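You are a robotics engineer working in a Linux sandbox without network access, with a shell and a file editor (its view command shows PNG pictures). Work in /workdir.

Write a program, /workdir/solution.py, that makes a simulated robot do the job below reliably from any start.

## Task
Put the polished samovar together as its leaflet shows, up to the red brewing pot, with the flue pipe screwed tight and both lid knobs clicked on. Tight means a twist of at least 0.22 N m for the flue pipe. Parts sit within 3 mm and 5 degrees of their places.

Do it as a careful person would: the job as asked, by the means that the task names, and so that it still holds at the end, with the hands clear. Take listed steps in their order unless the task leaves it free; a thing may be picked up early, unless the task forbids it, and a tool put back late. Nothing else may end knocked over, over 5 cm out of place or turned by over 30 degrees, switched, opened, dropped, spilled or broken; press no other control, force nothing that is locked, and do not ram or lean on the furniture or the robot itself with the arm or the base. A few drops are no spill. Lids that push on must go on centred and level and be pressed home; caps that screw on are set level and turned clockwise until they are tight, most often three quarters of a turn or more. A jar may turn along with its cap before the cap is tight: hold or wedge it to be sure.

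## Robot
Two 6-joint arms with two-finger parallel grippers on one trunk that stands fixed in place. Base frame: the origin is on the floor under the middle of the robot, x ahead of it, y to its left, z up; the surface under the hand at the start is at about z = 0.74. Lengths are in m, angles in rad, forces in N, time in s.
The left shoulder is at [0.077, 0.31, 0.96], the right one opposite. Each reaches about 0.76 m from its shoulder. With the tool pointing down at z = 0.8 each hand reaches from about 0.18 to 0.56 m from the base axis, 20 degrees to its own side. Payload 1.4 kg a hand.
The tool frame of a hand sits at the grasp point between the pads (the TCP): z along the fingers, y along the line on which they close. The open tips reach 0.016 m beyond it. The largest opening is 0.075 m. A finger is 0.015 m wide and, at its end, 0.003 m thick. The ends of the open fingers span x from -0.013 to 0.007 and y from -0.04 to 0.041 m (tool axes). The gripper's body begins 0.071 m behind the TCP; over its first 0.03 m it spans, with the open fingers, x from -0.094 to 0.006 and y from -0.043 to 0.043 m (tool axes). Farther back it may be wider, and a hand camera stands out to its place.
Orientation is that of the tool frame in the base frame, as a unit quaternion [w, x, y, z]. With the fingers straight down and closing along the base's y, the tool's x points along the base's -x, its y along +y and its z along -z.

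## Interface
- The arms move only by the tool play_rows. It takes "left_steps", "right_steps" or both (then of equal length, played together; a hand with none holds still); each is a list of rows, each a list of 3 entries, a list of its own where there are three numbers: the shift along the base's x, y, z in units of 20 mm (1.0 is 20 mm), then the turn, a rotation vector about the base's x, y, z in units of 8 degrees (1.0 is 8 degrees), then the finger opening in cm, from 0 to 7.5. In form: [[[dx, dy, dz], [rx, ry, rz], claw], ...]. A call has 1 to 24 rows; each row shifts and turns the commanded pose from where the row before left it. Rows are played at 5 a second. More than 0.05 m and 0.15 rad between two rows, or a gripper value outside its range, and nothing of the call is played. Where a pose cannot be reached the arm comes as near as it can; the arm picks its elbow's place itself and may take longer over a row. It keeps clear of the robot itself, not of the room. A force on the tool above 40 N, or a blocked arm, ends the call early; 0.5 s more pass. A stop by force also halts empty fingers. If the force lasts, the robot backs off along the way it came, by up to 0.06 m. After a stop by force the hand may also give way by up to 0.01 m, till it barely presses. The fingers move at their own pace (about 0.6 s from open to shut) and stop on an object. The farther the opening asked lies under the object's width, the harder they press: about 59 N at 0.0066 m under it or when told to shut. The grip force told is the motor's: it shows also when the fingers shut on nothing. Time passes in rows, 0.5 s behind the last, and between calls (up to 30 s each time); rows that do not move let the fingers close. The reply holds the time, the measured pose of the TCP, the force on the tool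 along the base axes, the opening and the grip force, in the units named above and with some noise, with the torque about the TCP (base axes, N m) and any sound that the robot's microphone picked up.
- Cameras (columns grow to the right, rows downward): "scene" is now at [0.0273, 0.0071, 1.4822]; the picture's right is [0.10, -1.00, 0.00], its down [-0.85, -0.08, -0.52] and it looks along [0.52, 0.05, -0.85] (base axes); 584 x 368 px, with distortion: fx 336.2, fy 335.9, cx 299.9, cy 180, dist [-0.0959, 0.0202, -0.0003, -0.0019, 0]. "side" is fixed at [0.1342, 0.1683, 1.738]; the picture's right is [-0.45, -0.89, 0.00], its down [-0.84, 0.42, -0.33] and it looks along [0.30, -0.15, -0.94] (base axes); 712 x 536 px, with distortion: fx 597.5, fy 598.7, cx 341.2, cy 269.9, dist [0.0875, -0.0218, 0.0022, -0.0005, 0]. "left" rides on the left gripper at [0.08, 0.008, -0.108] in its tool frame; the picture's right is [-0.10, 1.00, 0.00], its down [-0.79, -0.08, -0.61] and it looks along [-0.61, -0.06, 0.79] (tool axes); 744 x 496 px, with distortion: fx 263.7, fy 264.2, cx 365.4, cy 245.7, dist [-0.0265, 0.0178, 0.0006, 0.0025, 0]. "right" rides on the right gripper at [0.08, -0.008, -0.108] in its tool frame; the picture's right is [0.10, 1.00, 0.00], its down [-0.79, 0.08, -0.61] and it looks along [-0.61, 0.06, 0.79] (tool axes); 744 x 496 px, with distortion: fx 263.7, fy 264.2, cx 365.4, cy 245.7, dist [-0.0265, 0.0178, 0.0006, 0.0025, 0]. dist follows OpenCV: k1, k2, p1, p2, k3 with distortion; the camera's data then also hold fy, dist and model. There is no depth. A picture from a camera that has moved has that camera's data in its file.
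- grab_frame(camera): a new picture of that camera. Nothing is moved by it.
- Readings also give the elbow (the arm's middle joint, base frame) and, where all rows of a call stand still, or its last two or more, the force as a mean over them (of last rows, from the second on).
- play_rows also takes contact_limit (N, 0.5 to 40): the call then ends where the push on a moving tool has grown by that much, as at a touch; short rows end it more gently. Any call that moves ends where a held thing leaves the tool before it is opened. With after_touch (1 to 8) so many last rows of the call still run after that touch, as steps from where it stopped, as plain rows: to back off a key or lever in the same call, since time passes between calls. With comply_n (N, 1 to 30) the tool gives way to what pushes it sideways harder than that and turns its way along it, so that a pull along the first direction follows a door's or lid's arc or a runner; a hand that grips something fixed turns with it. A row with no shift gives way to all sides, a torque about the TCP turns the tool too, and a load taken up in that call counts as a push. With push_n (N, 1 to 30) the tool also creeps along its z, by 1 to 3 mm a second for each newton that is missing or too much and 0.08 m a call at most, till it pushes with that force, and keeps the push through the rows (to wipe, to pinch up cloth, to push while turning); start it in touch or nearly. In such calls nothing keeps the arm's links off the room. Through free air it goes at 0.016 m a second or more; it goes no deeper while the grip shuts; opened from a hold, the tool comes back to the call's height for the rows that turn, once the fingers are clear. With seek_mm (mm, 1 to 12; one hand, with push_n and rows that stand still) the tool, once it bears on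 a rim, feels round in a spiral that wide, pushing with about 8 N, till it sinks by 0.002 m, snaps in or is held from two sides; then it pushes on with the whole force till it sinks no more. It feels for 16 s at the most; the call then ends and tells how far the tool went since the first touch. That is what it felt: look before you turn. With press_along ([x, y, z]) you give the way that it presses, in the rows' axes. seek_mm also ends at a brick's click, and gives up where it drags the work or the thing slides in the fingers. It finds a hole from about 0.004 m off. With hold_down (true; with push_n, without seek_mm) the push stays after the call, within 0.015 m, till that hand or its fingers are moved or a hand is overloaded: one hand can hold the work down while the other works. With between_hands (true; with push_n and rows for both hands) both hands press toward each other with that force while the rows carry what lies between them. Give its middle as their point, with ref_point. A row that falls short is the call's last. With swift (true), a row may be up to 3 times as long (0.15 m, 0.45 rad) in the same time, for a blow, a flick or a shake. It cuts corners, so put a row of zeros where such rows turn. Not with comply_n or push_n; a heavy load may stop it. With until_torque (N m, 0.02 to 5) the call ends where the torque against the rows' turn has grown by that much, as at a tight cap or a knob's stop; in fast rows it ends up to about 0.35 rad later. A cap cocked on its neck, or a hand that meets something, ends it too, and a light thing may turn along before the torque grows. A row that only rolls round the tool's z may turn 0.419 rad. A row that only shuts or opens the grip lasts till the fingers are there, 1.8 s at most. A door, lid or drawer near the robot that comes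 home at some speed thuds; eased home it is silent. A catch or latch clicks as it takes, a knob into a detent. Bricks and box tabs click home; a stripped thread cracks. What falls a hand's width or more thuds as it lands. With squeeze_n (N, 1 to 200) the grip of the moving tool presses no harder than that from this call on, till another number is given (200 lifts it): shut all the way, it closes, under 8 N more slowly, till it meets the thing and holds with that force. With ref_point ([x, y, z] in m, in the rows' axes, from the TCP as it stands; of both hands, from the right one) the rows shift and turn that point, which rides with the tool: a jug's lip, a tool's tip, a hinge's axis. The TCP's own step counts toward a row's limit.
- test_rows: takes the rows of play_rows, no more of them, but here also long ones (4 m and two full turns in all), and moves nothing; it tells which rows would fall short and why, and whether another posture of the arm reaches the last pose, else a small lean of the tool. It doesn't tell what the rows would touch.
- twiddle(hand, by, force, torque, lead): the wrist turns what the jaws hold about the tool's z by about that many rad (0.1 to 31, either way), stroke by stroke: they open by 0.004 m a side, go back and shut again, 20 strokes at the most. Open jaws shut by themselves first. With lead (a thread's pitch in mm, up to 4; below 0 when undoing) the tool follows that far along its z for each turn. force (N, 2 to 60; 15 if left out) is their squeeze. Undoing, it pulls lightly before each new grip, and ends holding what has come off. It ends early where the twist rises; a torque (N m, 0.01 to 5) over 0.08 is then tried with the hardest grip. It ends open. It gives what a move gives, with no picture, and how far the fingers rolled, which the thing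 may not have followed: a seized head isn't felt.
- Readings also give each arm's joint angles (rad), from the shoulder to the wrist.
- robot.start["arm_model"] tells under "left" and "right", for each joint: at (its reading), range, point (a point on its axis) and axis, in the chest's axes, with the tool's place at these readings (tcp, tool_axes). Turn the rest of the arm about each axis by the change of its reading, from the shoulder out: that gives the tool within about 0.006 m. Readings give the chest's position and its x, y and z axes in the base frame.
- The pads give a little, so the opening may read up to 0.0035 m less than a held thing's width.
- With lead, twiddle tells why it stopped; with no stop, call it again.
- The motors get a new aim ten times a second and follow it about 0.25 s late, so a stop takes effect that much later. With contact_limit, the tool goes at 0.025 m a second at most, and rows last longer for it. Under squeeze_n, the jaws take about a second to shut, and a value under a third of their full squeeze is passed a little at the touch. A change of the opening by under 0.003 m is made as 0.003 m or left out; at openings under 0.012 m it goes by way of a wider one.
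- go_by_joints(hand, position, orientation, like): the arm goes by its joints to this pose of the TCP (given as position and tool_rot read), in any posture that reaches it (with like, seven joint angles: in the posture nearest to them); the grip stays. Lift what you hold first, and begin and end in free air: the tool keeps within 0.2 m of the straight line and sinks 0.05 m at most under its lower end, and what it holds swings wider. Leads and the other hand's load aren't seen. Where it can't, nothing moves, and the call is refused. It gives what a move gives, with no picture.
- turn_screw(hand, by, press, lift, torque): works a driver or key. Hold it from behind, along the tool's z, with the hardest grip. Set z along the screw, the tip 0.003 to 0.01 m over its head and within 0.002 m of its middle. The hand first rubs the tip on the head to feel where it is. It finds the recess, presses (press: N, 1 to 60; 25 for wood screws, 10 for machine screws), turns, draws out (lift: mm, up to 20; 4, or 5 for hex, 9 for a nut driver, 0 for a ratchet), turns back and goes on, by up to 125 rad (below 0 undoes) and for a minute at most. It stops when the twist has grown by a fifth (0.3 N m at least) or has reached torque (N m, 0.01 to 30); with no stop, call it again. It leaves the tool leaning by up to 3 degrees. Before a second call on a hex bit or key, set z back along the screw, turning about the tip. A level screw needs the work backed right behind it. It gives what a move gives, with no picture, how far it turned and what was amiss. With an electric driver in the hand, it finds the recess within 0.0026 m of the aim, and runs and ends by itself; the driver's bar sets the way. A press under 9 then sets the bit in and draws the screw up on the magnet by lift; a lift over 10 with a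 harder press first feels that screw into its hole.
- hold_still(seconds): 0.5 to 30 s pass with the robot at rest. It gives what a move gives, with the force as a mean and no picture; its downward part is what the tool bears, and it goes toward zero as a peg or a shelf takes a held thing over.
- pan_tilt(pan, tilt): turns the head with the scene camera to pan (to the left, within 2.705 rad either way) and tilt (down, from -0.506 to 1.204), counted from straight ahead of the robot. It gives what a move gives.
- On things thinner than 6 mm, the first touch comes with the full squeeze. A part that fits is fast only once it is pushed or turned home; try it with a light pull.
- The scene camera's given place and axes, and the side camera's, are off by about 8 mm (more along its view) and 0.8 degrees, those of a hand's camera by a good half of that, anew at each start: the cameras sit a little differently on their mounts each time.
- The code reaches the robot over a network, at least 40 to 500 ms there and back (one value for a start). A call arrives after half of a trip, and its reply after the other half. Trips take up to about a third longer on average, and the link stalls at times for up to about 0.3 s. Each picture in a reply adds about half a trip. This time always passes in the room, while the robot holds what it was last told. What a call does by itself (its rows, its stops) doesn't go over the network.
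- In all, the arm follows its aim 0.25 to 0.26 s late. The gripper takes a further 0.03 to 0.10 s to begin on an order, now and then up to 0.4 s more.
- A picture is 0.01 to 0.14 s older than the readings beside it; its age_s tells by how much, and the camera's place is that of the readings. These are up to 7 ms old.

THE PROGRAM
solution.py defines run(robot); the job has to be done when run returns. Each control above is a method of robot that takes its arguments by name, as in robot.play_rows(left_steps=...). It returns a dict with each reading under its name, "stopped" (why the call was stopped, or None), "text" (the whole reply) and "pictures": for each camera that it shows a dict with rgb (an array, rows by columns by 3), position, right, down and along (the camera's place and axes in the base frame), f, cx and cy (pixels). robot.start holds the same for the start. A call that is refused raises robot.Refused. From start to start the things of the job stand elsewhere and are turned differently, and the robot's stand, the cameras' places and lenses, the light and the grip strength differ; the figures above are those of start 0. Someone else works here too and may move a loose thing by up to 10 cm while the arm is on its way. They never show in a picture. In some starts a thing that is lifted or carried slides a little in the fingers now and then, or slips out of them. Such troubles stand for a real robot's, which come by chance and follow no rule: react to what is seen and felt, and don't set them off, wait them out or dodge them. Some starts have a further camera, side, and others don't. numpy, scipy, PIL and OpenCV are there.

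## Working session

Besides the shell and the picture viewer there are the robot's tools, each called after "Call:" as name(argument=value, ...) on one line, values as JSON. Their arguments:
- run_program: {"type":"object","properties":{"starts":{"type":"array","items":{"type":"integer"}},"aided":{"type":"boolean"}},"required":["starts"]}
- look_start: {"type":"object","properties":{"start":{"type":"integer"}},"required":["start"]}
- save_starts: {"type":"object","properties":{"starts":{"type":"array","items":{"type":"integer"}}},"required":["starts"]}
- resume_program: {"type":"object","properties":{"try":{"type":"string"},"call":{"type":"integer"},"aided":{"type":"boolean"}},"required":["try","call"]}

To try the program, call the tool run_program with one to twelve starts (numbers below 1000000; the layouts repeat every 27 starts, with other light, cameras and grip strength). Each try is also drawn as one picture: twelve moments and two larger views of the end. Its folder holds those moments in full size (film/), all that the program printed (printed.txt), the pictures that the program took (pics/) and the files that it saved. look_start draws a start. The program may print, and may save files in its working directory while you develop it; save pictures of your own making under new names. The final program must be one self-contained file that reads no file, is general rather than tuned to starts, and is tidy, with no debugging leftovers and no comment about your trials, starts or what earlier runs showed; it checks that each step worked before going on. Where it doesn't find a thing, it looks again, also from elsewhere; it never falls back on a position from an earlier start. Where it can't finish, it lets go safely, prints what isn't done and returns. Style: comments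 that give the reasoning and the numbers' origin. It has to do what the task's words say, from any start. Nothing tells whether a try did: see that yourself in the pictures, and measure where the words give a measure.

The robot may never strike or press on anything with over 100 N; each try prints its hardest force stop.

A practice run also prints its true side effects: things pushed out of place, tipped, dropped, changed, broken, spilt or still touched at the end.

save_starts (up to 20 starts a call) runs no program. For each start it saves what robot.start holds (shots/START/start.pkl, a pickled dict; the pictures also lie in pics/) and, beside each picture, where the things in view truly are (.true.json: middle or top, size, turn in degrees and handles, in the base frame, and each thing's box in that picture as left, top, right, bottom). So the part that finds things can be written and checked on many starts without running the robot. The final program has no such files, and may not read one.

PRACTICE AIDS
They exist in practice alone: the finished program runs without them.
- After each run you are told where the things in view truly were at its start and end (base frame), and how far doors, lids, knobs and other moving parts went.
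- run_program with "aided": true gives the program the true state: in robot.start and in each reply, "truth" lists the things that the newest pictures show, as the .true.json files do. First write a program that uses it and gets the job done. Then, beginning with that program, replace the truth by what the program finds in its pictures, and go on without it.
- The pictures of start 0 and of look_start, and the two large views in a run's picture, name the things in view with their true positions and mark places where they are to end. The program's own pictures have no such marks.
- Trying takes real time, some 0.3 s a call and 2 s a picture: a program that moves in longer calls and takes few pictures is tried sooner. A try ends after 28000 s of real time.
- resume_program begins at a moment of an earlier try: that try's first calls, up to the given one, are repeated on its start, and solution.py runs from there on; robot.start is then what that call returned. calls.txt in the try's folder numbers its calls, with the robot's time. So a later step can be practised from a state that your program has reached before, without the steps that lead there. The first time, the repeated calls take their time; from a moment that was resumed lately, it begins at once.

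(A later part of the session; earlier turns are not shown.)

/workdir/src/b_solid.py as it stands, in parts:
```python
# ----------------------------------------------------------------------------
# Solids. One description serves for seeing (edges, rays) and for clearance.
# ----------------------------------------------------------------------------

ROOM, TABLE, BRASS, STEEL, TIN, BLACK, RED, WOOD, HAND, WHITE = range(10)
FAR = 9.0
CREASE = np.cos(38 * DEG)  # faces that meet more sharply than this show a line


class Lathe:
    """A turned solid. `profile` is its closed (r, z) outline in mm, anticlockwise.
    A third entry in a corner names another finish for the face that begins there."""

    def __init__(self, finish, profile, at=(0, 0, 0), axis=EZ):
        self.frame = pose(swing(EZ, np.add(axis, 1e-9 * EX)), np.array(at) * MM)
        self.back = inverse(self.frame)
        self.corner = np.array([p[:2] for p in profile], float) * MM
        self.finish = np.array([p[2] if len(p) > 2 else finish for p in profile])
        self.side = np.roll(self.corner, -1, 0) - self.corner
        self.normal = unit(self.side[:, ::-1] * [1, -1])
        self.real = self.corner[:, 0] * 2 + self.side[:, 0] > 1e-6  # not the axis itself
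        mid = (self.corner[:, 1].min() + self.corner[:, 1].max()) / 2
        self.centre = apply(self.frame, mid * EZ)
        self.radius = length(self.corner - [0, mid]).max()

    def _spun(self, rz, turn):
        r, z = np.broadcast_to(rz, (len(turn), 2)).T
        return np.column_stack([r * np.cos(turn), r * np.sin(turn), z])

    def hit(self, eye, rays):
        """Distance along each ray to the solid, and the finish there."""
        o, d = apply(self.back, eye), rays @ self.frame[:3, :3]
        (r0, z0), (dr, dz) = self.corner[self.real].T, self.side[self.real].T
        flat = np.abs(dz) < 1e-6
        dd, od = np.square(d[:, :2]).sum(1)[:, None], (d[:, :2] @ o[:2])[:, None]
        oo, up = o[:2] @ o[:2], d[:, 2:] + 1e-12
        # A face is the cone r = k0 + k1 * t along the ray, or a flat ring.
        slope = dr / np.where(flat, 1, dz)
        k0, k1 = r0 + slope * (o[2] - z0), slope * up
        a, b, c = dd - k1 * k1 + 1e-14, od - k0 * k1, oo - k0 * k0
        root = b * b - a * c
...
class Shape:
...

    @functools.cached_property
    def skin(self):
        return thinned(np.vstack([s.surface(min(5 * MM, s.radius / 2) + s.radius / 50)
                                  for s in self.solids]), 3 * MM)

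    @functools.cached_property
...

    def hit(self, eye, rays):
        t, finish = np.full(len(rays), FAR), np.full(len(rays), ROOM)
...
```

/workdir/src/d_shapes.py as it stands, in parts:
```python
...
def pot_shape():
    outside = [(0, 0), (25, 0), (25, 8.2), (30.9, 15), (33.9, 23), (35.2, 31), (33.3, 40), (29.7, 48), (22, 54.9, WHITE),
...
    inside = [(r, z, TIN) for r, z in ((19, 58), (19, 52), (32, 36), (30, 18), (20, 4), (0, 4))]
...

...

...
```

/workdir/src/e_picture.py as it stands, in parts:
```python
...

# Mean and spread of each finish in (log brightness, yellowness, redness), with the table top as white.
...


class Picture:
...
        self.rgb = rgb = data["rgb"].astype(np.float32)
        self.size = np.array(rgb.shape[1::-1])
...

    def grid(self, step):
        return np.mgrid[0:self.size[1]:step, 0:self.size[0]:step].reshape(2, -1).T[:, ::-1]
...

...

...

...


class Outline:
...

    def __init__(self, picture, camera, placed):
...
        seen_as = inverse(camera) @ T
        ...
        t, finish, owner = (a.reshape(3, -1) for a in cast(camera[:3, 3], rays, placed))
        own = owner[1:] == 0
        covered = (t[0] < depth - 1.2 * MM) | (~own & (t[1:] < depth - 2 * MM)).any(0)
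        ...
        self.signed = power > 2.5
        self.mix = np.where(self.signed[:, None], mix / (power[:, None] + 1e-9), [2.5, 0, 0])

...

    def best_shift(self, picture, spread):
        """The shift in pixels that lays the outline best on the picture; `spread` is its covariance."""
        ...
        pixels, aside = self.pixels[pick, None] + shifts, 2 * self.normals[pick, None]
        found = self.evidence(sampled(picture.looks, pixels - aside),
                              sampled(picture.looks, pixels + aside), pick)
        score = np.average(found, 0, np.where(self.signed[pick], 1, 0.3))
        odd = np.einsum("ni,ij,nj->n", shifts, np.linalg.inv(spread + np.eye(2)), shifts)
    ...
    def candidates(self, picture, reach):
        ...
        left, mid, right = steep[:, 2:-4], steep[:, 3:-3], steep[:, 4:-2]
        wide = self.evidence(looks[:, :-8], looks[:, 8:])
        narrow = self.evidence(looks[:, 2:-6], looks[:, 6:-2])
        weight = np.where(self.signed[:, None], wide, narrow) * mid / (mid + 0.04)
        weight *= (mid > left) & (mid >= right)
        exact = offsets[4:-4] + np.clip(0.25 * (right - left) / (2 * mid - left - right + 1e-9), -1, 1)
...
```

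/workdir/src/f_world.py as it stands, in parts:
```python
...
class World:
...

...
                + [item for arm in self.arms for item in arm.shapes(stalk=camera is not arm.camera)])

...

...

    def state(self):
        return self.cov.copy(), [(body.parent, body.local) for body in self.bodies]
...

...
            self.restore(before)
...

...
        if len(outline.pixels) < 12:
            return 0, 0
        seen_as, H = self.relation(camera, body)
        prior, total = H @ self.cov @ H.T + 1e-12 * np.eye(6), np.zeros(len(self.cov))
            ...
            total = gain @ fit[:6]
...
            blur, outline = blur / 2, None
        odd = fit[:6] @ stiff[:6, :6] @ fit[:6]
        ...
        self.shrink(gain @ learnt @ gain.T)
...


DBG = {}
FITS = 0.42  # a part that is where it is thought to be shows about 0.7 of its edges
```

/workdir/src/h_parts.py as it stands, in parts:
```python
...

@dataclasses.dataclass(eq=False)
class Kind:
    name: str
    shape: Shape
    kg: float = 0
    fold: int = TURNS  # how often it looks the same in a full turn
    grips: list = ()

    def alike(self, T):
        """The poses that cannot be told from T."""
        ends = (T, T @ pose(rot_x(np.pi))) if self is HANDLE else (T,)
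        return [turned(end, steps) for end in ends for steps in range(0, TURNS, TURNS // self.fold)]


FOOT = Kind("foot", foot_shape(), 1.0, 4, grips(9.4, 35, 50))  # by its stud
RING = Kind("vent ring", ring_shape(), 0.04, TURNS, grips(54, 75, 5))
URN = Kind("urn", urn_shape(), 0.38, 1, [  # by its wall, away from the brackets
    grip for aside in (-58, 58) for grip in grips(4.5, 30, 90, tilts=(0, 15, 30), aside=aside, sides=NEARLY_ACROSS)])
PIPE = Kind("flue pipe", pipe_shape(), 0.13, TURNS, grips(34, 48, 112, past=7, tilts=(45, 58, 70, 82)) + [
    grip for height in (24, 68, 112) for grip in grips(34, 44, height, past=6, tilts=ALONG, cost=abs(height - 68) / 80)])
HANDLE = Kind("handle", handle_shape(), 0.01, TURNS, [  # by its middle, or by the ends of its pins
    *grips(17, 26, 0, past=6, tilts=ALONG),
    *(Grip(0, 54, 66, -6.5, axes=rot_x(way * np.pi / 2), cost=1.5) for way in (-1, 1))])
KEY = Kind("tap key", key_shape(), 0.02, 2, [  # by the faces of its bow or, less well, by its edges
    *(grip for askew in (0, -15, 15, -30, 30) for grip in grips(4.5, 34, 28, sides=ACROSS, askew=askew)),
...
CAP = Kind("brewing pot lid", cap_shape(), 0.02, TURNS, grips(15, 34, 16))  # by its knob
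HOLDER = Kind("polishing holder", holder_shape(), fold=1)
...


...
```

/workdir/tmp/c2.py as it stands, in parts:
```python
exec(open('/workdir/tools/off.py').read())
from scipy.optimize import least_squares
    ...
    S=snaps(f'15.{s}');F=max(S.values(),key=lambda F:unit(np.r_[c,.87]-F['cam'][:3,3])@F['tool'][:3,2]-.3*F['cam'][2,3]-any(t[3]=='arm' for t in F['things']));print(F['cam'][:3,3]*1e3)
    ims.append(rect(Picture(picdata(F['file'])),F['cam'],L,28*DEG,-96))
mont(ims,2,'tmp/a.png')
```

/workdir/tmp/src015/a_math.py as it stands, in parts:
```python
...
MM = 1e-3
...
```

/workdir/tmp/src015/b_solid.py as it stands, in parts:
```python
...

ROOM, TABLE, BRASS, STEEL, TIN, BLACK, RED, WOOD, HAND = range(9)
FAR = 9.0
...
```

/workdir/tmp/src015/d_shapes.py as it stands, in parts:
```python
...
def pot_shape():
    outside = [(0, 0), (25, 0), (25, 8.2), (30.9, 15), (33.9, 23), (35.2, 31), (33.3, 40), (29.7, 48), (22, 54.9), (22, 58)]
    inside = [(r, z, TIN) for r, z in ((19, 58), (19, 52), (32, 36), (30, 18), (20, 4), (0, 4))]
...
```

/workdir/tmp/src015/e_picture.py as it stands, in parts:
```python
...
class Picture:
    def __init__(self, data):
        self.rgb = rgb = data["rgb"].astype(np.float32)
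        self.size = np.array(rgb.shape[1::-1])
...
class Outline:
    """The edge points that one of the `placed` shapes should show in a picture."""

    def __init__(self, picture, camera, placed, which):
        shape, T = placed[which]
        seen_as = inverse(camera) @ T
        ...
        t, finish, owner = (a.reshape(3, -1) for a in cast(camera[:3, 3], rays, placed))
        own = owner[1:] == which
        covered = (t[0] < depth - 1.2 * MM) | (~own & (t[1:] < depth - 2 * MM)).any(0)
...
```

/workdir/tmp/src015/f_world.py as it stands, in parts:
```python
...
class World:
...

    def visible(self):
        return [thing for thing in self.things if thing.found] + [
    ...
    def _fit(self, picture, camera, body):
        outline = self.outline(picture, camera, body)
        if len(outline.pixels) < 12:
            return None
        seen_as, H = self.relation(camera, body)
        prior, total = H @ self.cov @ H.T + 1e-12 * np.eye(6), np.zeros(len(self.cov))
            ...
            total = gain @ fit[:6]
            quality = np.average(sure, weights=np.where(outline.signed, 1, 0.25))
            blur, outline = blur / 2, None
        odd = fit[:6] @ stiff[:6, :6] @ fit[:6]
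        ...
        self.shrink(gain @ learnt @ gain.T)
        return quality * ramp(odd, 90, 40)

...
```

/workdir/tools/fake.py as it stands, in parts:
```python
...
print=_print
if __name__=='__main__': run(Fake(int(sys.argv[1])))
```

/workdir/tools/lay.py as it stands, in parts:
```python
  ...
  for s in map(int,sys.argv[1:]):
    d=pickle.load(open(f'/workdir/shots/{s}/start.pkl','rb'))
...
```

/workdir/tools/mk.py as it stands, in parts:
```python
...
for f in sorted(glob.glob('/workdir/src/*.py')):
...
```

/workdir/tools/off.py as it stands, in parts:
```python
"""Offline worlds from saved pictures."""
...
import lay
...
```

```bash
cd /workdir && cp -r src tmp/src015 && python - <<'E'
import re
def sub(f,a,b,n=1):
    s=open(f).read();assert a in s,(f,a);open(f,'w').write(s.replace(a,b) if n==0 else s.replace(a,b,n))
sub('src/b_solid.py','WOOD, HAND = range(9)','WOOD, HAND, WHITE = range(10)')
sub('src/b_solid.py','''    def hit(self, eye, rays):
        t, finish = np.full''','''    @functools.cached_property
    def coarse_skin(self):
        return thinned(self.skin, max(self.radius / 6, 4 * MM))

    def hit(self, eye, rays):
        t, finish = np.full''')
sub('src/i_space.py','''@functools.cache
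def coarse_skin(shape):
    return thinned(shape.skin, max(shape.radius / 6, 4 * MM))


''','')
for f in('src/i_space.py','src/m_job.py'):
    s=open(f).read();open(f,'w').write(re.sub(r'coarse_skin\(([\w.]+)\)',r'\1.coarse_skin',s))
sub('src/d_shapes.py','(22, 54.9), (22, 58)]','(22, 54.9, WHITE),\n               (22, 58, WHITE)]')
open('src/d_shapes.py','a').write('''def leaflet_shape():
    """A board that faces -x and leans back by 28 degrees. Its most colourful drawings serve as marks."""
    def on_board(right, up, out):
        return rot_y(28 * DEG) @ [-out, -right, up]

    def drawing(finish, right, up, half_width, half_height):
        return Hull(finish, [on_board(right + half_width * np.cos(a), up + half_height * np.sin(a), out)
                             for a in np.arange(10) * np.pi / 5 for out in (0, 0.3 + 0.3 * (finish == RED))])
    brass = [(-151, 216, 40, 22), (-50, 233, 14, 12), (50, 227, 14, 14), (-50, 156, 15, 9), (151, 146, 15, 13),
             (49, 43, 17, 27), (151, 61, 24, 24)]
    red = [(49, 80, 10, 10), (151, 61, 14, 14), (-52, 54, 12, 9), (-52, 23, 20, 12), (-152, 68, 7, 7)]
    board = Hull(WHITE, [on_board(*corner) for corner in itertools.product((-210, 210), (3, 302), (0, -5))])
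    return Shape(*(drawing(BRASS, *mark) for mark in brass), *(drawing(RED, *mark) for mark in red), rough=[board])


''')
s=open('src/e_picture.py').read()
a=s.index('# Mean and spread');b=s.index('class Picture')
s=s[:a]+'''# Mean and spread of each finish in (log brightness, yellowness, redness), with the table top as white.
LOOKS, LOOKS_SPREAD = np.array([
    [(-0.3, 0.03, 0.03), (0.45, 0.07, 0.07)],  # room
    [(-0.1, 0, 0), (0.22, 0.02, 0.02)],  # table
    [(-0.35, 0.46, 0.22), (0.5, 0.1, 0.12)],  # brass
    [(-0.5, -0.04, -0.02), (0.33, 0.03, 0.03)],  # steel
    [(-1.15, 0.05, 0.04), (0.45, 0.06, 0.06)],  # tin
    [(-1.25, 0.03, 0.06), (0.35, 0.06, 0.06)],  # black
    [(-0.75, 0.02, 0.68), (0.45, 0.06, 0.25)],  # red
    [(-0.4, 0.2, 0.2), (0.3, 0.04, 0.05)],  # wood
    [(-1.2, -0.02, 0), (0.4, 0.06, 0.06)],  # hand
    [(0, 0.02, 0.01), (0.25, 0.04, 0.04)],  # white
]).transpose(1, 0, 2)


'''+s[b:]
s=s.replace('''    def __init__(self, data):
        self.rgb''','''    def __init__(self, data, camera=None):
        self.camera = camera
        self.rgb''')
s=s.replace('''    def grid(self, step):''','''    @functools.cached_property
    def likeness(self):
        """An image for each finish, 0 to 1: how well it explains a pixel, against the finish that does so best."""
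        odds = np.empty((len(LOOKS), *self.looks.shape[:2]), np.float32)
        for image, mean, sigma in zip(odds, LOOKS, LOOKS_SPREAD):
            off = np.square(cv2.transform(self.looks, np.column_stack([np.diag(1 / sigma), -mean / sigma])))
            image[:] = np.square(np.square(5 / (5 + cv2.transform(off, np.ones((1, 3)))))) / sigma.prod()
        return odds / odds.max(0)

    def grid(self, step):''')
s=s.replace('''class Outline:''','''class Patch:
    """The pixels that the first `count` of the `placed` shapes should cover, and a band round them
    that should look different."""

    def __init__(self, picture, camera, placed, count=1, samples=700):
        skin = np.vstack([apply(inverse(camera) @ T, shape.coarse_skin) for shape, T in placed[:count]])
        corners = np.clip(picture.project(skin), 0, picture.size)
        stride = max(np.sqrt(np.ptp(corners, axis=0).prod() / samples), 0.8)
        (x0, y0), (x1, y1) = corners.min(0) - 4 * stride, corners.max(0) + 5 * stride
        grid = np.mgrid[x0:x1:stride, y0:y1:stride]
        pixels = grid.reshape(2, -1).T
        _, finish, owner = cast(camera[:3, 3], picture.rays(pixels) @ camera[:3, :3].T, placed)
        own = (owner >= 0) & (owner < count) & (finish != WHITE) & picture.holds(pixels)
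        self.area = own.sum() * stride ** 2
        shares = np.bincount(finish[own], minlength=len(LOOKS))
        inner, outer = (cv2.dilate(own.reshape(grid.shape[1:]).astype(np.uint8), np.ones((k, k))).ravel() for k in (3, 7))
        band = (outer > inner) & (finish != shares.argmax())
        # Small areas of another finish tell much, so they weigh more than their size.
        weights = own / (np.sqrt(shares[finish]) * np.sqrt(shares).sum() + 1e-9) - band / (band.sum() + 0.1 * own.sum() + 1)
        keep = own | band
        self.pixels, self.weights, self.finish = pixels[keep], weights[keep], np.where(own, finish, shares.argmax())[keep]

    def scores(self, likeness, shifts=np.zeros((1, 2))):
        """How well the patch matches at each shift; 1 at best."""
        x, y = np.clip((self.pixels[:, None] + shifts).round().astype(int), 0, np.subtract(likeness.shape[:0:-1], 1)).T
        return likeness[self.finish, y, x] @ self.weights


class Outline:''')
open('src/e_picture.py','w').write(s)

s=open('src/f_world.py').read()
a=s.index('    def visible(self)');b=s.index('    def state(self)')
s=s[:a]+'''    def placed(self, camera, first=None):
        """Every shape that `camera` may see, with its pose."""
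        bodies = [thing for thing in self.things if thing.found]
        bodies += [finger for arm in self.arms for finger in arm.fingers.values()]
        bodies = [first] * bool(first) + [body for body in bodies if body is not first]
        return ([(body.shape, body.pose()) for body in bodies] + [(TRUNK, pose())]
                + [item for arm in self.arms for item in arm.shapes(stalk=camera is not arm.camera)])

    def outline(self, picture, body):
        return Outline(picture, picture.camera.pose(), self.placed(picture.camera, body))

    def patch(self, picture, body):
        return Patch(picture, picture.camera.pose(), self.placed(picture.camera, body))

'''+s[b:]
a=s.index('    def sight(');b=s.index('        if len(outline.pixels) < 12')
s=s[:a]+'''    def sight(self, pictures, body, guesses=(lambda: 0,)):
        """Fits `body` to some pictures and, if it fits, corrects the estimate. Each of `guesses` changes
        what is assumed beforehand, and returns by how much better the fit has to be to make up for it.
        Gives the fit's quality, 0 to 1, or None if too little of the body is in view to tell."""
        before, best = self.state(), (-np.inf, None, None)
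        for guess in guesses:
            handicap = guess()
            qualities, weights = np.array([self._fit(picture, body) for picture in pictures]).T
            if weights.any() and (quality := np.average(qualities, weights=weights)) - handicap > best[0]:
                best = quality - handicap, quality, self.state()
            self.restore(before)
        if best[1] is not None and best[1] > FITS:
            self.restore(best[2])
        return best[1]

    def _fit(self, picture, body):
        """The quality of the fit to one picture, and how much it counts."""
        camera, outline = picture.camera, self.outline(picture, body)
'''+s[b:]
s=s.replace('self.outline(picture, camera, body)','self.outline(picture, body)').replace('''            return None
        seen_as''','''            return 0, 0
        seen_as''').replace('''                return None
            # Three''','''                return 0, 0
            # Three''')
s=s.replace('''            quality = np.average(sure, weights=np.where(outline.signed, 1, 0.25))
''','''            telling = np.where(outline.signed, 1, 0.25)
            DBG.update(null=np.mean([np.average(matched(offsets, weights, J @ (fit - now) + d, tolerance)[1], weights=telling) for d in (-2.2, 2.2)]))
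''')
s=s.replace('''        return quality * ramp(odd, 90, 40)''','''        edges, colours = np.average(sure, weights=telling), self.patch(picture, body).scores(picture.likeness)[0]
        DBG.update(edges=edges, colours=colours, odd=odd, n=telling.sum())
        return edges * ramp(odd, 90, 40), np.sqrt(telling.sum())''')
s=s.replace('FITS = 0.42','DBG = {}\nFITS = 0.42')
open('src/f_world.py','w').write(s)
sub('src/e_picture.py','"""The edge points that one of the `placed` shapes should show in a picture."""','"""The edge points that the first of the `placed` shapes should show in a picture."""')
sub('src/e_picture.py','camera, placed, which):\n        shape, T = placed[which]','camera, placed):\n        shape, T = placed[0]')
sub('src/e_picture.py','owner[1:] == which','owner[1:] == 0')
sub('tools/snap.py',"Outline(pic,F['cam'],pl,k)","Outline(pic,F['cam'],[pl[k]]+pl[:k]+pl[k+1:])")
sub('tools/snap.py',"handle holder'","handle holder leaflet'")
sub('src/h_parts.py','holder_shape(), fold=1)\n','holder_shape(), fold=1)\nLEAFLET = Kind("leaflet", leaflet_shape(), fold=1)\n')
sub('tools/off.py','.8))\n','.8));pic.camera=cam\n');sub('tools/off.py','w.sight(pic,cam,t)','w.sight([pic],t)');sub('tools/off.py',"picdata(F['file']))\n","picdata(F['file']),s.cam)\n")
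sub('tools/off.py','def placed(s,camera): return super().placed(camera)','def placed(s,*a): return super().placed(*a)')
E
cat > tools/pres.py <<'E'
"""presence statistics: positives and negatives. pres.py PART(0|1)"""
exec(open('/workdir/tools/off.py').read())
C=dict(foot=(0,0,36),ring=(0,0,12),urn=(0,-27,56),pipe=(0,0,68),lid=(0,0,13),knob=(0,0,9.5),crown=(0,0,14.5),pot=(2,0,29),cap=(0,0,14.5),key=(0,0,27.5),handle=(0,0,0),holder=(0,0,13))
FITS=-1;rng=np.random.default_rng(0);R=[]
for st in [1,2,4,5,6,7,8,9,10,11,12,13][int(sys.argv[1])::2]:
    for F in list(snaps(f'15.{st}').values())[2:110:4]:
        w=Still(F);s0=w.state()
        for t in w.things:
            u=[length(u['centre']-apply(t.pose(),np.array(C[nm(t)])*MM)) for u in F['truth'] if KIND.get(u['name'])==nm(t)]
            if t.q is None or not u or min(u)>.003 or t.q<.2 or length(t.middle()-F['cam'][:3,3])>.33: continue
            T=t.pose();ab=pose(at=t.middle())
            for neg in (0,1):
                w.restore(s0)
                if neg: w.reset(t,None,shifted(T,rot_z(rng.uniform(0,7))@EX*rng.uniform(.03,.1)),spread((5,5,.5),(.3,.3,8)),ab)
                else: w.reset(t,None,shifted(T,rng.normal(0,1,3)*[1,1,.3]*MM),spread((2,2,.6),(1,1,2)),ab)
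                if w.sight([w.pic],t) is not None and not(neg and length(t.middle()-ab[:3,3])<.01): R.append((nm(t),neg,st,F['call'],t.par,DBG['edges'],DBG['null'],DBG['colours'],DBG['odd'],length(t.middle()-ab[:3,3])*1e3,DBG['n']))
        
pickle.dump(R,open(f'/workdir/tmp/pres{sys.argv[1]}.pkl','wb'))
E
cat > tools/pres2.py <<'E'
import pickle,numpy as np
np.set_printoptions(precision=2,suppress=True,floatmode='fixed')
R=sum((pickle.load(open(f'/workdir/tmp/pres{i}.pkl','rb')) for i in(0,1)),[])
for k in sorted({r[0] for r in R}):
    P,N=(np.array([r[5:] for r in R if r[0]==k and r[1]==n]) for n in(0,1))
    f=lambda A:.7*A[:,0]+.3*A[:,2]
    print(f'{k:7}{len(P):4}','edge',np.percentile(P[:,0],[0,10,50]),np.percentile(N[:,0],[90,100]),'col',np.percentile(P[:,2],[0,10,50]),np.percentile(N[:,2],[90,100]),'mix',np.percentile(f(P),[0,10]),np.percentile(f(N),[90,100]),'err',np.percentile(P[:,4],[50,95]))
E
export OMP_NUM_THREADS=1; time (python tools/pres.py 0 & python tools/pres.py 1; wait); python tools/pres2.py
```

```text
cap      13 edge [0.53 0.60 0.64] [0.16 0.18] col [0.74 0.84 0.96] [0.12 0.34] mix [0.65 0.67] [0.15 0.16] err [0.61 1.04]
crown    42 edge [0.45 0.64 0.70] [0.14 0.45] col [0.70 0.82 0.92] [0.41 0.94] mix [0.55 0.72] [0.23 0.60] err [0.46 1.04]
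foot    133 edge [0.52 0.68 0.74] [0.10 0.55] col [0.42 0.77 0.89] [0.27 0.82] mix [0.59 0.71] [0.14 0.57] err [0.45 1.08]
handle   61 edge [0.46 0.53 0.67] [0.18 0.26] col [0.18 0.47 0.73] [0.09 0.25] mix [0.38 0.57] [0.14 0.19] err [0.42 1.24]
holder   24 edge [0.62 0.67 0.71] [0.28 0.69] col [0.86 0.91 0.96] [0.67 0.81] mix [0.69 0.75] [0.38 0.73] err [0.42 1.68]
key      41 edge [0.30 0.56 0.65] [0.22 0.64] col [0.35 0.71 0.87] [0.42 0.52] mix [0.47 0.61] [0.26 0.60] err [0.62 1.33]
knob     38 edge [0.49 0.60 0.77] [0.27 0.79] col [0.27 0.39 0.76] [0.27 0.71] mix [0.42 0.55] [0.26 0.76] err [0.42 1.27]
lid      82 edge [0.38 0.58 0.73] [0.09 0.36] col [0.36 0.72 0.92] [0.37 0.57] mix [0.42 0.63] [0.17 0.40] err [0.43 1.04]
pipe    116 edge [0.01 0.25 0.46] [0.24 0.44] col [-0.03  0.06  0.42] [0.33 0.78] mix [-0.00  0.22] [0.25 0.43] err [0.60 1.74]
pot      19 edge [0.23 0.36 0.48] [0.25 0.34] col [0.53 0.67 0.79] [0.45 0.52] mix [0.35 0.49] [0.27 0.35] err [0.69 1.85]
ring     33 edge [0.55 0.60 0.69] [0.31 0.39] col [0.80 0.83 0.87] [0.56 0.77] mix [0.63 0.67] [0.34 0.51] err [0.40 2.04]
urn     114 edge [0.34 0.48 0.64] [0.14 0.36] col [-0.00  0.44  0.72] [0.45 0.93] mix [0.42 0.56] [0.22 0.53] err [0.38 0.95]
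real	0m44.276s
user	1m8.280s
sys	0m2.434s
```

```bash
cd /workdir
cat > tmp/w.py <<'E'
import pickle,sys
R=sum((pickle.load(open(f'/workdir/tmp/pres{i}.pkl','rb')) for i in(0,1)),[]);o=[]
for k,n,step in eval(sys.argv[1]):
    for r in sorted((r for r in R if r[0]==k and not r[1]),key=lambda r:.7*r[5]+.3*r[7])[:n*step:step]: o.append(f'15.{r[2]}:{r[3]}:{k}');print(r[2:5],[round(float(x),2) for x in r[5:]],file=sys.stderr)
print(' '.join(o))
E
python tools/snap.py "$(python tmp/w.py "[('pipe',7,3),('pot',3,1)]")" 320 20
```

```text
(11, 481, 'foot') [0.01, 0.0, -0.03, 0.02, 0.86, 46.0]
(13, 504, 'foot') [0.08, 0.02, 0.06, 0.81, 1.58, 154.25]
(6, 284, 'foot') [0.22, 0.04, 0.09, 0.51, 0.78, 195.75]
(4, 223, 'foot') [0.24, 0.04, 0.07, 0.33, 0.29, 204.25]
(6, 207, 'arm') [0.29, 0.06, 0.06, 2.2, 0.52, 164.75]
(5, 181, 'arm') [0.31, 0.06, 0.02, 4.17, 0.84, 174.0]
(12, 272, 'foot') [0.28, 0.03, 0.12, 0.35, 0.67, 208.5]
(12, 576, None) [0.23, 0.11, 0.63, 1.13, 0.69, 174.5]
(13, 328, None) [0.36, 0.09, 0.75, 1.76, 0.9, 169.75]
(6, 23, None) [0.36, 0.12, 0.8, 0.94, 0.07, 227.25]
```

View /workdir/tmp/a.png

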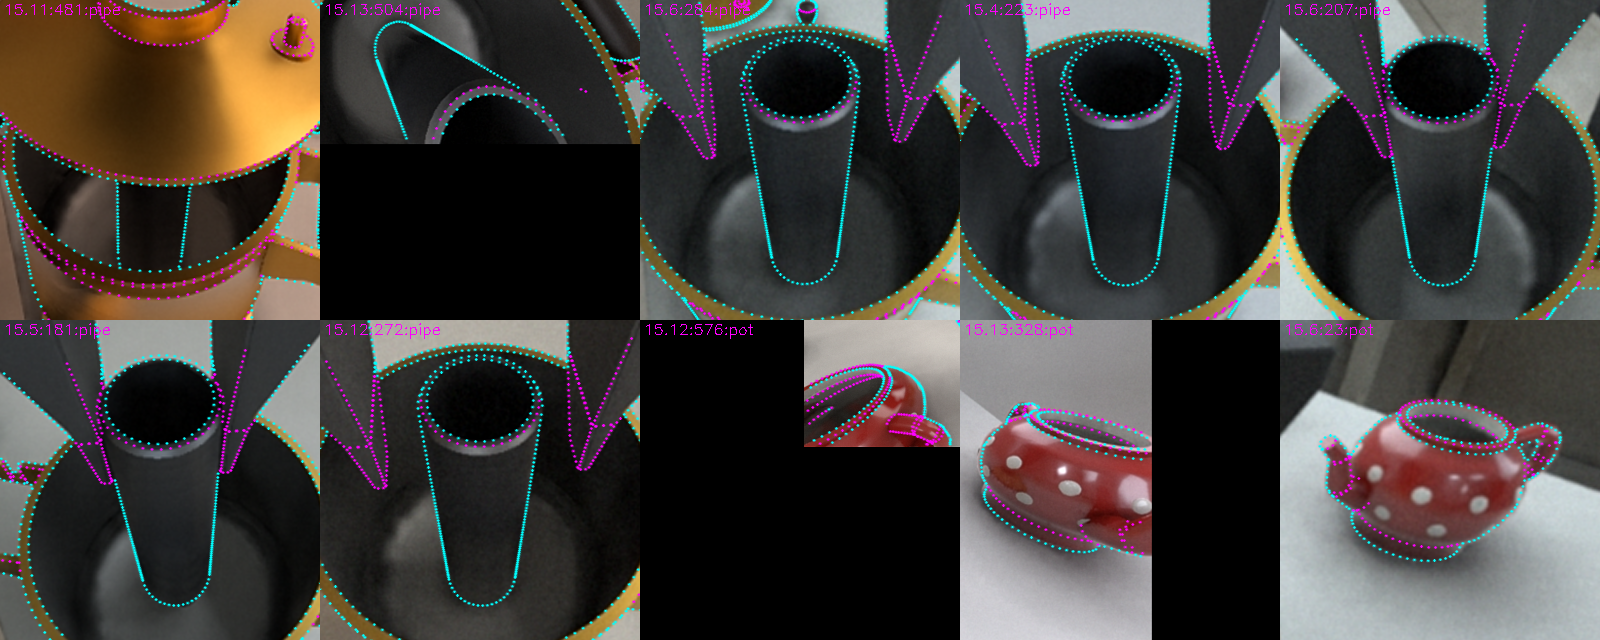

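```bash
cd /workdir && cat > tools/sub.py <<'E'
def sub(f,a,b,n=1):
    f=f if '/' in f else __import__('glob').glob(f'/workdir/src/{f}_*')[0]
    s=open(f).read();assert a in s,(f,a);open(f,'w').write(s.replace(a,b) if n==0 else s.replace(a,b,n))
def between(f,a,b,new):
    f=f if '/' in f else __import__('glob').glob(f'/workdir/src/{f}_*')[0]
    s=open(f).read();i=s.index(a);j=s.index(b,i) if b else len(s);open(f,'w').write(s[:i]+new+s[j:])
E
export PYTHONPATH=/workdir/tools OMP_NUM_THREADS=1
python - <<'E'
from sub import *
sub('d','(22, 54.9, WHITE),\n               (22, 58, WHITE)]','(22, 54.9), (22, 58)]')
sub('e','[(-0.5, -0.04, -0.02), (0.33, 0.03, 0.03)]','[(-0.6, -0.035, -0.02), (0.42, 0.035, 0.03)]')
between('e','        self.mix = np.where','    def best_shift','''        self.mix = self.signed[:, None] * mix / (power[:, None] + 1e-9)

    def evidence(self, step, pick=slice(None)):
        """0 to 1: how much a step in the looks is that of the expected edge, and that of any edge."""
        expected = ramp(np.einsum("nmi,ni->nm", step, self.mix[pick]), 0.1, 0.55)
        return expected, ramp(length(step * [1, 2.5, 2.5]), 0.025, 0.14) * np.where(self.signed[pick, None], 0.3, 1)

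''')
between('e','        found = self.evidence(','        score = np.av','''        found = np.maximum(*self.evidence(sampled(picture.looks, pixels + aside) - sampled(picture.looks, pixels - aside), pick))
''')
between('e','        wide = self','        weight *= (mid','''        wide = self.evidence(looks[:, 8:] - looks[:, :-8])[0]
        narrow = self.evidence(looks[:, 6:-2] - looks[:, 2:-6])[1]
        weight = np.maximum(wide, narrow) * mid / (mid + 0.01 + 0.035 * plain[:, 4:-4, 0])
''')
E
cat > tools/pres.sh <<'E'
cd /workdir; export OMP_NUM_THREADS=1; python tools/pres.py 0 & python tools/pres.py 1; wait; python tools/pres2.py
E
bash tools/pres.sh
```

```text
cap      13 edge [0.53 0.60 0.64] [0.16 0.18] col [0.74 0.84 0.96] [0.12 0.34] mix [0.65 0.67] [0.15 0.16] err [0.61 1.04]
crown    42 edge [0.45 0.64 0.70] [0.14 0.45] col [0.70 0.82 0.92] [0.41 0.94] mix [0.55 0.72] [0.23 0.60] err [0.46 1.04]
foot    133 edge [0.52 0.68 0.74] [0.10 0.55] col [0.42 0.77 0.89] [0.27 0.82] mix [0.59 0.71] [0.14 0.57] err [0.45 1.08]
handle   61 edge [0.46 0.53 0.67] [0.18 0.26] col [0.18 0.47 0.73] [0.09 0.25] mix [0.38 0.57] [0.14 0.19] err [0.42 1.24]
holder   24 edge [0.62 0.67 0.71] [0.28 0.69] col [0.86 0.91 0.96] [0.67 0.81] mix [0.69 0.75] [0.38 0.73] err [0.42 1.68]
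key      41 edge [0.30 0.56 0.65] [0.22 0.64] col [0.35 0.71 0.87] [0.42 0.52] mix [0.47 0.61] [0.26 0.60] err [0.62 1.33]
knob     38 edge [0.49 0.60 0.77] [0.27 0.79] col [0.27 0.39 0.76] [0.27 0.71] mix [0.42 0.55] [0.26 0.76] err [0.42 1.27]
lid      82 edge [0.38 0.58 0.73] [0.09 0.36] col [0.36 0.72 0.92] [0.37 0.57] mix [0.42 0.63] [0.17 0.40] err [0.43 1.04]
pipe    116 edge [0.01 0.25 0.46] [0.24 0.44] col [-0.03  0.06  0.42] [0.33 0.78] mix [-0.00  0.22] [0.25 0.43] err [0.60 1.74]
pot      19 edge [0.23 0.36 0.48] [0.25 0.34] col [0.53 0.67 0.79] [0.45 0.52] mix [0.35 0.49] [0.27 0.35] err [0.69 1.85]
ring     33 edge [0.55 0.60 0.69] [0.31 0.39] col [0.80 0.83 0.87] [0.56 0.77] mix [0.63 0.67] [0.34 0.51] err [0.40 2.04]
urn     114 edge [0.34 0.48 0.64] [0.14 0.36] col [-0.00  0.44  0.72] [0.45 0.93] mix [0.42 0.56] [0.22 0.53] err [0.38 0.95]Traceback (most recent call last):
Traceback (most recent call last):
  File "/workdir/tools/pres.py", line 2, in <module>
    exec(open('/workdir/tools/off.py').read())
    ~~~~^^^^^^^^^^^^^^^^^^^^^^^^^^^^^^^^^^^^^^
  File "<string>", line 2, in <module>
  File "<string>", line 5, in <module>
  File "/workdir/tools/mont.py", line 1, in <module>
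    import cv2,numpy as np,pickle
ModuleNotFoundError: No module named 'cv2'
  File "/workdir/tools/pres.py", line 2, in <module>
    exec(open('/workdir/tools/off.py').read())
    ~~~~^^^^^^^^^^^^^^^^^^^^^^^^^^^^^^^^^^^^^^
  File "<string>", line 2, in <module>
  File "<string>", line 5, in <module>
  File "/workdir/tools/mont.py", line 1, in <module>
    import cv2,numpy as np,pickle
ModuleNotFoundError: No module named 'cv2'
```

```bash
cd /workdir && mv tools/sub.py sub.py; bash tools/pres.sh
```

```text
cap      13 edge [0.67 0.68 0.70] [0.22 0.23] col [0.74 0.84 0.96] [0.12 0.36] mix [0.70 0.73] [0.19 0.20] err [0.53 1.10]
crown    42 edge [0.51 0.67 0.74] [0.23 0.46] col [0.70 0.82 0.92] [0.38 0.94] mix [0.59 0.74] [0.25 0.60] err [0.45 1.04]
foot    133 edge [0.58 0.71 0.77] [0.18 0.54] col [0.42 0.79 0.89] [0.29 0.79] mix [0.63 0.74] [0.19 0.61] err [0.45 1.09]
handle   60 edge [0.49 0.61 0.72] [0.30 0.38] col [0.16 0.47 0.74] [0.23 0.55] mix [0.39 0.63] [0.25 0.34] err [0.41 1.24]
holder   24 edge [0.66 0.70 0.74] [0.31 0.73] col [0.86 0.90 0.96] [0.64 0.80] mix [0.72 0.77] [0.39 0.75] err [0.42 1.75]
key      41 edge [0.42 0.61 0.69] [0.35 0.62] col [0.35 0.71 0.87] [0.43 0.50] mix [0.55 0.66] [0.32 0.58] err [0.64 1.32]
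knob     38 edge [0.53 0.69 0.79] [0.39 0.80] col [0.24 0.39 0.76] [0.33 0.71] mix [0.45 0.63] [0.35 0.77] err [0.42 1.27]
lid      82 edge [0.52 0.68 0.77] [0.15 0.45] col [0.36 0.71 0.93] [0.38 0.58] mix [0.52 0.69] [0.21 0.46] err [0.43 0.99]
pipe    116 edge [0.47 0.55 0.67] [0.38 0.55] col [-0.06  0.03  0.44] [0.33 0.83] mix [0.32 0.42] [0.28 0.48] err [0.48 1.40]
pot      19 edge [0.49 0.56 0.64] [0.34 0.40] col [0.53 0.68 0.79] [0.48 0.54] mix [0.60 0.62] [0.36 0.44] err [0.63 1.40]
ring     33 edge [0.61 0.65 0.73] [0.39 0.43] col [0.80 0.83 0.87] [0.56 0.72] mix [0.67 0.71] [0.38 0.49] err [0.41 1.48]
urn     114 edge [0.38 0.56 0.69] [0.21 0.43] col [-0.00  0.44  0.72] [0.49 0.89] mix [0.45 0.62] [0.27 0.56] err [0.38 0.99]
```

```bash
cd /workdir && python - <<'E'
from sub import *
between('f','            DBG.update(null','            blur, outline = blur','')
between('f','        edges, colours =','\n\n\n','        return np.average(sure, weights=telling) * ramp(odd, 90, 40), np.sqrt(telling.sum())')
sub('f','DBG = {}\nFITS = 0.42','FITS = 0.45')
between('h','@dataclasses.dataclass(eq=False)','    def alike','''@dataclasses.dataclass(eq=False)
class Kind:
    name: str
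    shape: Shape
    kg: float = 0
    fold: int = TURNS  # how often it looks the same in a full turn
    grips: list = ()
    rests: tuple = (0,)  # the tilts about its x (degrees) in which it can lie on the table, the usual one first

    def on_table(self, T, x=0.0, y=0.0):
        """The pose, turned as T, in which it rests on the table with its middle at (x, y)."""
        middle, lowest = apply(T, self.shape.centre), apply(T, self.shape.skin)[:, 2].min()
        return shifted(T, [x - middle[0], y - middle[1], TABLE_Z - lowest])

    def ways_to_lie(self, rest):
        """Poses on the table, turned by steps that move its far end by about 15 mm."""
        T = self.on_table(pose(rot_x(rest * DEG)))
        if rest % 180 == 0 and self.fold == TURNS or self in (FOOT, LID):  # their pads and pins hardly show
            return [T]
        span = 0.9 if self is LEAFLET else 2 * np.pi / (1 if rest else self.fold)
        reach = length(apply(T, self.shape.skin)[:, :2]).max()
        return [pose(rot_z(yaw)) @ T for yaw in np.linspace(-span / 2, span / 2, int(span * reach / 0.018) + 4, False)]

''')
sub('h','cost=abs(height - 68) / 80)])','cost=abs(height - 68) / 80)],\n    (90, 0, 180))')
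sub('h','cost=1.5) for way in (-1, 1))])','cost=1.5) for way in (-1, 1))], (90,))')
sub('h','''    def skin(self):
        return apply(self.pose(), self.shape.skin)
''','''    def skin(self):
        return apply(self.pose(), self.shape.skin)

    def group(self):
        """Itself and all that it carries, the largest first."""
        return sorted((thing for thing in self.world.things if thing.rides_on(self)), key=lambda t: -t.shape.radius)
''')
open('src/j_a_search.py','w').write('''# ----------------------------------------------------------------------------
# Finding things on the table
# ----------------------------------------------------------------------------

CELL = 5 * MM
GRID = np.moveaxis(np.mgrid[0.1:1.0:CELL, -0.6:0.95:CELL], 0, -1)  # all that the arms can reach, and the leaflet


class Search:
    """A search of one picture for things that are missing."""

    def __init__(self, world, picture):
        self.world, self.picture = world, picture
        self.unexplained = picture.likeness.copy()
        self.pixels = picture.grid(2)
        self.rays = picture.rays(self.pixels + 0.5)
        self.explain(world.placed(picture.camera))

    def explain(self, placed):
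        """Takes what these shapes account for out of the search."""
        camera, (x, y) = self.picture.camera.pose(), self.pixels.T
        _, finish, owner = cast(camera[:3, 3], self.rays @ camera[:3, :3].T, placed)
        explained = np.zeros(self.unexplained.shape[1:], np.float32)
        explained[y, x] = (owner >= 0) * np.where(finish == HAND, 1, ramp(self.picture.likeness[finish, y, x], 0, 0.5))
        explained[y, x] *= finish != WHITE
        self.unexplained *= 1 - cv2.dilate(explained, np.ones((4, 4)))

    def plan_view(self, image, z):
        """The image as laid out on the level z, over GRID."""
        points = apply(inverse(self.picture.camera.pose()), np.dstack([GRID, np.full(GRID.shape[:2], z)]))
        pixels = self.picture.project(points)
        return sampled(image, pixels) * (self.picture.holds(pixels) & (points[..., 2] > 0.05))

    def spots(self, thing, rests, unlikely):
        """Poses in which `thing` matches the picture's colours, with their scores."""
        picture, camera = self.picture, self.picture.camera.pose()
        group = [(each.shape, inverse(thing.pose()) @ each.pose()) for each in thing.group()]
        others, mark = self.world.placed(picture.camera), group[0][0].exact[0]
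        centre = apply(group[0][1], mark.centre)

        def match(T, at, reach):
            T = shifted(T, np.r_[at - apply(T, centre)[:2], 0])
            spot = apply(inverse(camera) @ T, centre)
            patch = Patch(picture, camera, [(shape, T @ local) for shape, local in group] + others, len(group))
            shifts = np.mgrid[-1:1:13j, -1:1:13j].reshape(2, -1).T * reach * picture.focal[0] / length(spot)
            scores = patch.scores(self.unexplained, shifts) * ramp(patch.area, 0, 25)
            ray = picture.rays(picture.project(spot) + shifts[scores.argmax()]) @ camera[:3, :3].T
            return scores.max(), shifted(T, on_level(camera[:3, 3], ray, apply(T, centre)[2])[0] - apply(T, centre))

        # Where to begin: patches of its main finish that are of about its size.
        lies = [T for rest in rests for T in thing.kind.ways_to_lie(rest)]
        plan = self.plan_view(self.unexplained[np.bincount(np.ravel(mark.finish)).argmax()], apply(lies[0], centre)[2])
        size = min(mark.radius, 0.05) / CELL
        promise = cv2.GaussianBlur(plan, (0, 0), 0.45 * size) - 0.8 * cv2.GaussianBlur(plan, (0, 0), 1.3 * size)
        promise *= 1 - unlikely(GRID)
        for _ in range(6):
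            if promise.max() < 0.04:
                return
            seed = GRID.reshape(-1, 2)[promise.argmax()]
            promise[length(GRID - seed) < 1.3 * mark.radius + 0.01] = 0
            _, T = max((match(T, seed, 0.6 * mark.radius + 5 * MM) for T in lies), key=lambda spot: spot[0])
            score, T = match(T, apply(T, centre)[:2], 8 * MM)
            yield score * (1 - unlikely(apply(T, centre)[:2])), T

    def find(self, thing, rests, unlikely):
        """Looks for `thing`. `unlikely(x, y)` tells, from 0 to 1, how odd it would be to find it there."""
        world, camera = self.world, self.picture.camera
        spots = [spot for spot in self.spots(thing, rests, unlikely) if spot[0] > 0.3]
        # Foot and lid look alike, and so do ring and crown: a spot is left to the one that it suits better.
        for other in world.things:
            if not other.found and {thing.kind, other.kind} in ({FOOT, LID}, {RING, CROWN}):
                for rival, R in self.spots(other, [0], unlikely):
                    spots = [(score, T) for score, T in spots if score > rival or length((T - R)[:2, 3]) > 0.03]

        def guess(score, T):
            middle = pose(at=apply(T, thing.shape.centre))
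            world.reset(thing, None, T, spread((30, 30, 0.3), (0.2, 0.2, 8)), middle)
            ray = pose(swing(EZ, (middle - camera.pose())[:3, 3] + 1e-9))
            world.insist(camera, thing, T, spread((2, 2, 999), 999), middle @ ray)
            return -score

        best = max((score for score, _ in spots), default=0)
        guesses = [functools.partial(guess, *spot) for spot in spots if spot[0] > best - 0.3]
        quality = world.sight([self.picture], thing.group()[0], guesses) or 0
        self.last = spots, quality
        if quality > FITS:
            for each in thing.group():
                each.found = True
            self.explain([(each.shape, each.pose()) for each in thing.group()])


''')
sub('e','count=1, samples=700):','count):')
sub('e','/ samples), 0.8)','/ (500 + 5000 * placed[0][0].radius)), 0.8)')
between('f','    def patch(','    def state','')
E
cat > tools/fs.py <<'E'
exec(open('/workdir/tools/off.py').read())
def test(s,f,show=False):
    w=World();data=picdata(f);cam=Body(w,None,Picture(data).told,spread((8,8,14),.8));pic=Picture(data,cam);t0=time.process_time()
    if 'shots' in f:
        st=pickle.load(open(f'/workdir/shots/{s}/start.pkl','rb'));w.arms=[Linkage(w,h,st) for h in SIDES]
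    Th=[Thing(w,k) for k in(LEAFLET,URN,FOOT,LID,POT,HOLDER,RING,CROWN,PIPE,CAP,KEY,KNOB,KNOB)]
    for x in(0,60): w.reset(Thing(w,HANDLE),Th[5],pose(rot_x(np.pi/2),np.array([x,0,16.6])*MM),spread(.7,1))
    S=Search(w,pic);out=''
    for t in Th:
        M=[x.middle()[1] for x in w.things if x.found and x.kind in(URN,FOOT,LID,POT)];m=np.mean(M) if len(M)>2 else .15
        S.find(t,t.kind.rests[:1],lambda p:.8*ramp(abs(p[...,1]-m),.42,.55));t.sp,t.q=S.last
    for t in Th:
        U=[u for u in lay.full(s) if KIND.get(u['name'])==nm(t)];n=nm(t)[:4];sc=sorted((x[0] for x in t.sp if not t.found or length(x[1][:2,3]-t.pose()[:2,3])>.03+t.shape.radius),reverse=True)+[0]
        if not t.found: out+=f' {n}:MISS({sc[0]:.2f},{t.q:.2f})';continue
        out+=f' {n}:{max(x[0] for x in t.sp)*100:.0f}/{sc[0]*100:.0f}'
        if U:
            T=min((true_pose(u) for u in U),key=lambda T:length(T[:3,3]-t.pose()[:3,3]));e=length(apply(T,t.shape.centre)-t.middle())
            k=2 if t.kind is PIPE else 0;a=wrap(bearing(T[:,k])-bearing(t.pose()[:,k]),np.pi if t.kind in(PIPE,KEY) else 2*np.pi)/DEG
            if e>.04: out+=f'WRONG{e*1e3:.0f}'
            elif t.kind in(URN,POT,HOLDER,PIPE,KEY) and abs(a)>5: out+=f'({a:.0f}d)'
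    print(s,'%.0fs'%(time.process_time()-t0),out,flush=True)
    return overlay(dict(file=f,cam=cam.pose(),things=[(nm(t) if t.kind is not LEAFLET else 'leaflet',t.pose()) for t in w.things if t.found]),None,800)
if __name__=='__main__':
    F=scene_files();mont([test(s,F[s]) for s in eval(sys.argv[1])][:4],2,'/workdir/tmp/a.png')
E
python tools/fs.py "sorted(F)"
```

```text
1 5s  f:80/45 urn:65/33(179d) foot:MISS(0.00,0.00) lid:95/90 pot:51/33 hold:77/0 ring:MISS(0.00,0.00) crow:91/43 pipe:65/38 cap:98/0 key:74/69(82d) knob:82/82 knob:82/82
2 5s  f:75/37 urn:71/33(-180d) foot:MISS(0.00,0.00) lid:96/92 pot:78/0 hold:79/0 ring:69/0 crow:89/42 pipe:72/53 cap:98/0 key:78/50WRONG410 knob:69/60 knob:60/60
4 5s  f:60/44 urn:68/34(177d) foot:MISS(0.00,0.00) lid:93/90 pot:71/0(179d) hold:75/0 ring:MISS(0.00,0.00) crow:89/42 pipe:74/50 cap:94/0 key:64/64WRONG371 knob:79/79WRONG412 knob:MISS(0.79,0.03)
5 5s  f:69/57 urn:72/33(-105d) foot:MISS(0.00,0.00) lid:98/92 pot:73/0 hold:79/0 ring:53/32 crow:90/47 pipe:75/0 cap:97/0 key:68/51(79d) knob:87/73 knob:73/73
6 5s  f:MISS(0.37,0.23) urn:85/32(-23d) foot:MISS(0.00,0.00) lid:90/90 pot:74/0 hold:77/0 ring:65/40 crow:89/48 pipe:62/49 cap:94/54 key:91/49WRONG426 knob:71/71 knob:71/71
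7 5s  f:73/38 urn:81/35 foot:MISS(0.00,0.00) lid:92/90 pot:78/0 hold:80/0 ring:75/31 crow:91/46 pipe:58/32 cap:98/0 key:71/49(-83d) knob:86/86 knob:86/86
8 5s  f:68/45 urn:MISS(0.73,0.44) foot:MISS(0.00,0.00) lid:94/90 pot:49/0 hold:81/0 ring:MISS(0.00,0.00) crow:90/58 pipe:69/34 cap:81/40 key:MISS(0.69,0.36) knob:83/83 knob:84/84
9 5s  f:73/35 urn:72/36(-146d) foot:MISS(0.00,0.00) lid:97/91 pot:71/0 hold:78/0 ring:MISS(0.33,0.39) crow:91/42 pipe:75/33(7d) cap:98/0 key:50/45WRONG321 knob:71/71 knob:71/71
10 5s  f:68/36 urn:82/33 foot:MISS(0.00,0.00) lid:86/81WRONG202 pot:78/0 hold:76/0 ring:61/0 crow:92/43 pipe:64/51(-8d) cap:97/0 key:64/57(52d) knob:84/84 knob:84/84
11 5s  f:79/36 urn:82/34 foot:MISS(0.00,0.00) lid:96/92 pot:77/0 hold:78/0 ring:66/0 crow:88/44 pipe:55/35(7d) cap:98/0 key:76/55(-49d) knob:83/80 knob:80/72
12 5s  f:61/41 urn:75/37 foot:MISS(0.00,0.00) lid:94/92 pot:69/33(-178d) hold:77/0 ring:37/32 crow:89/45 pipe:64/0(8d) cap:94/0 key:52/50WRONG325 knob:73/73 knob:73/73
13 5s  f:71/35 urn:77/33(-180d) foot:MISS(0.00,0.00) lid:96/91 pot:MISS(0.34,0.33) hold:84/30 ring:MISS(0.00,0.00) crow:46/41 pipe:72/48 cap:99/54 key:73/71WRONG413 knob:85/85 knob:81/81
```

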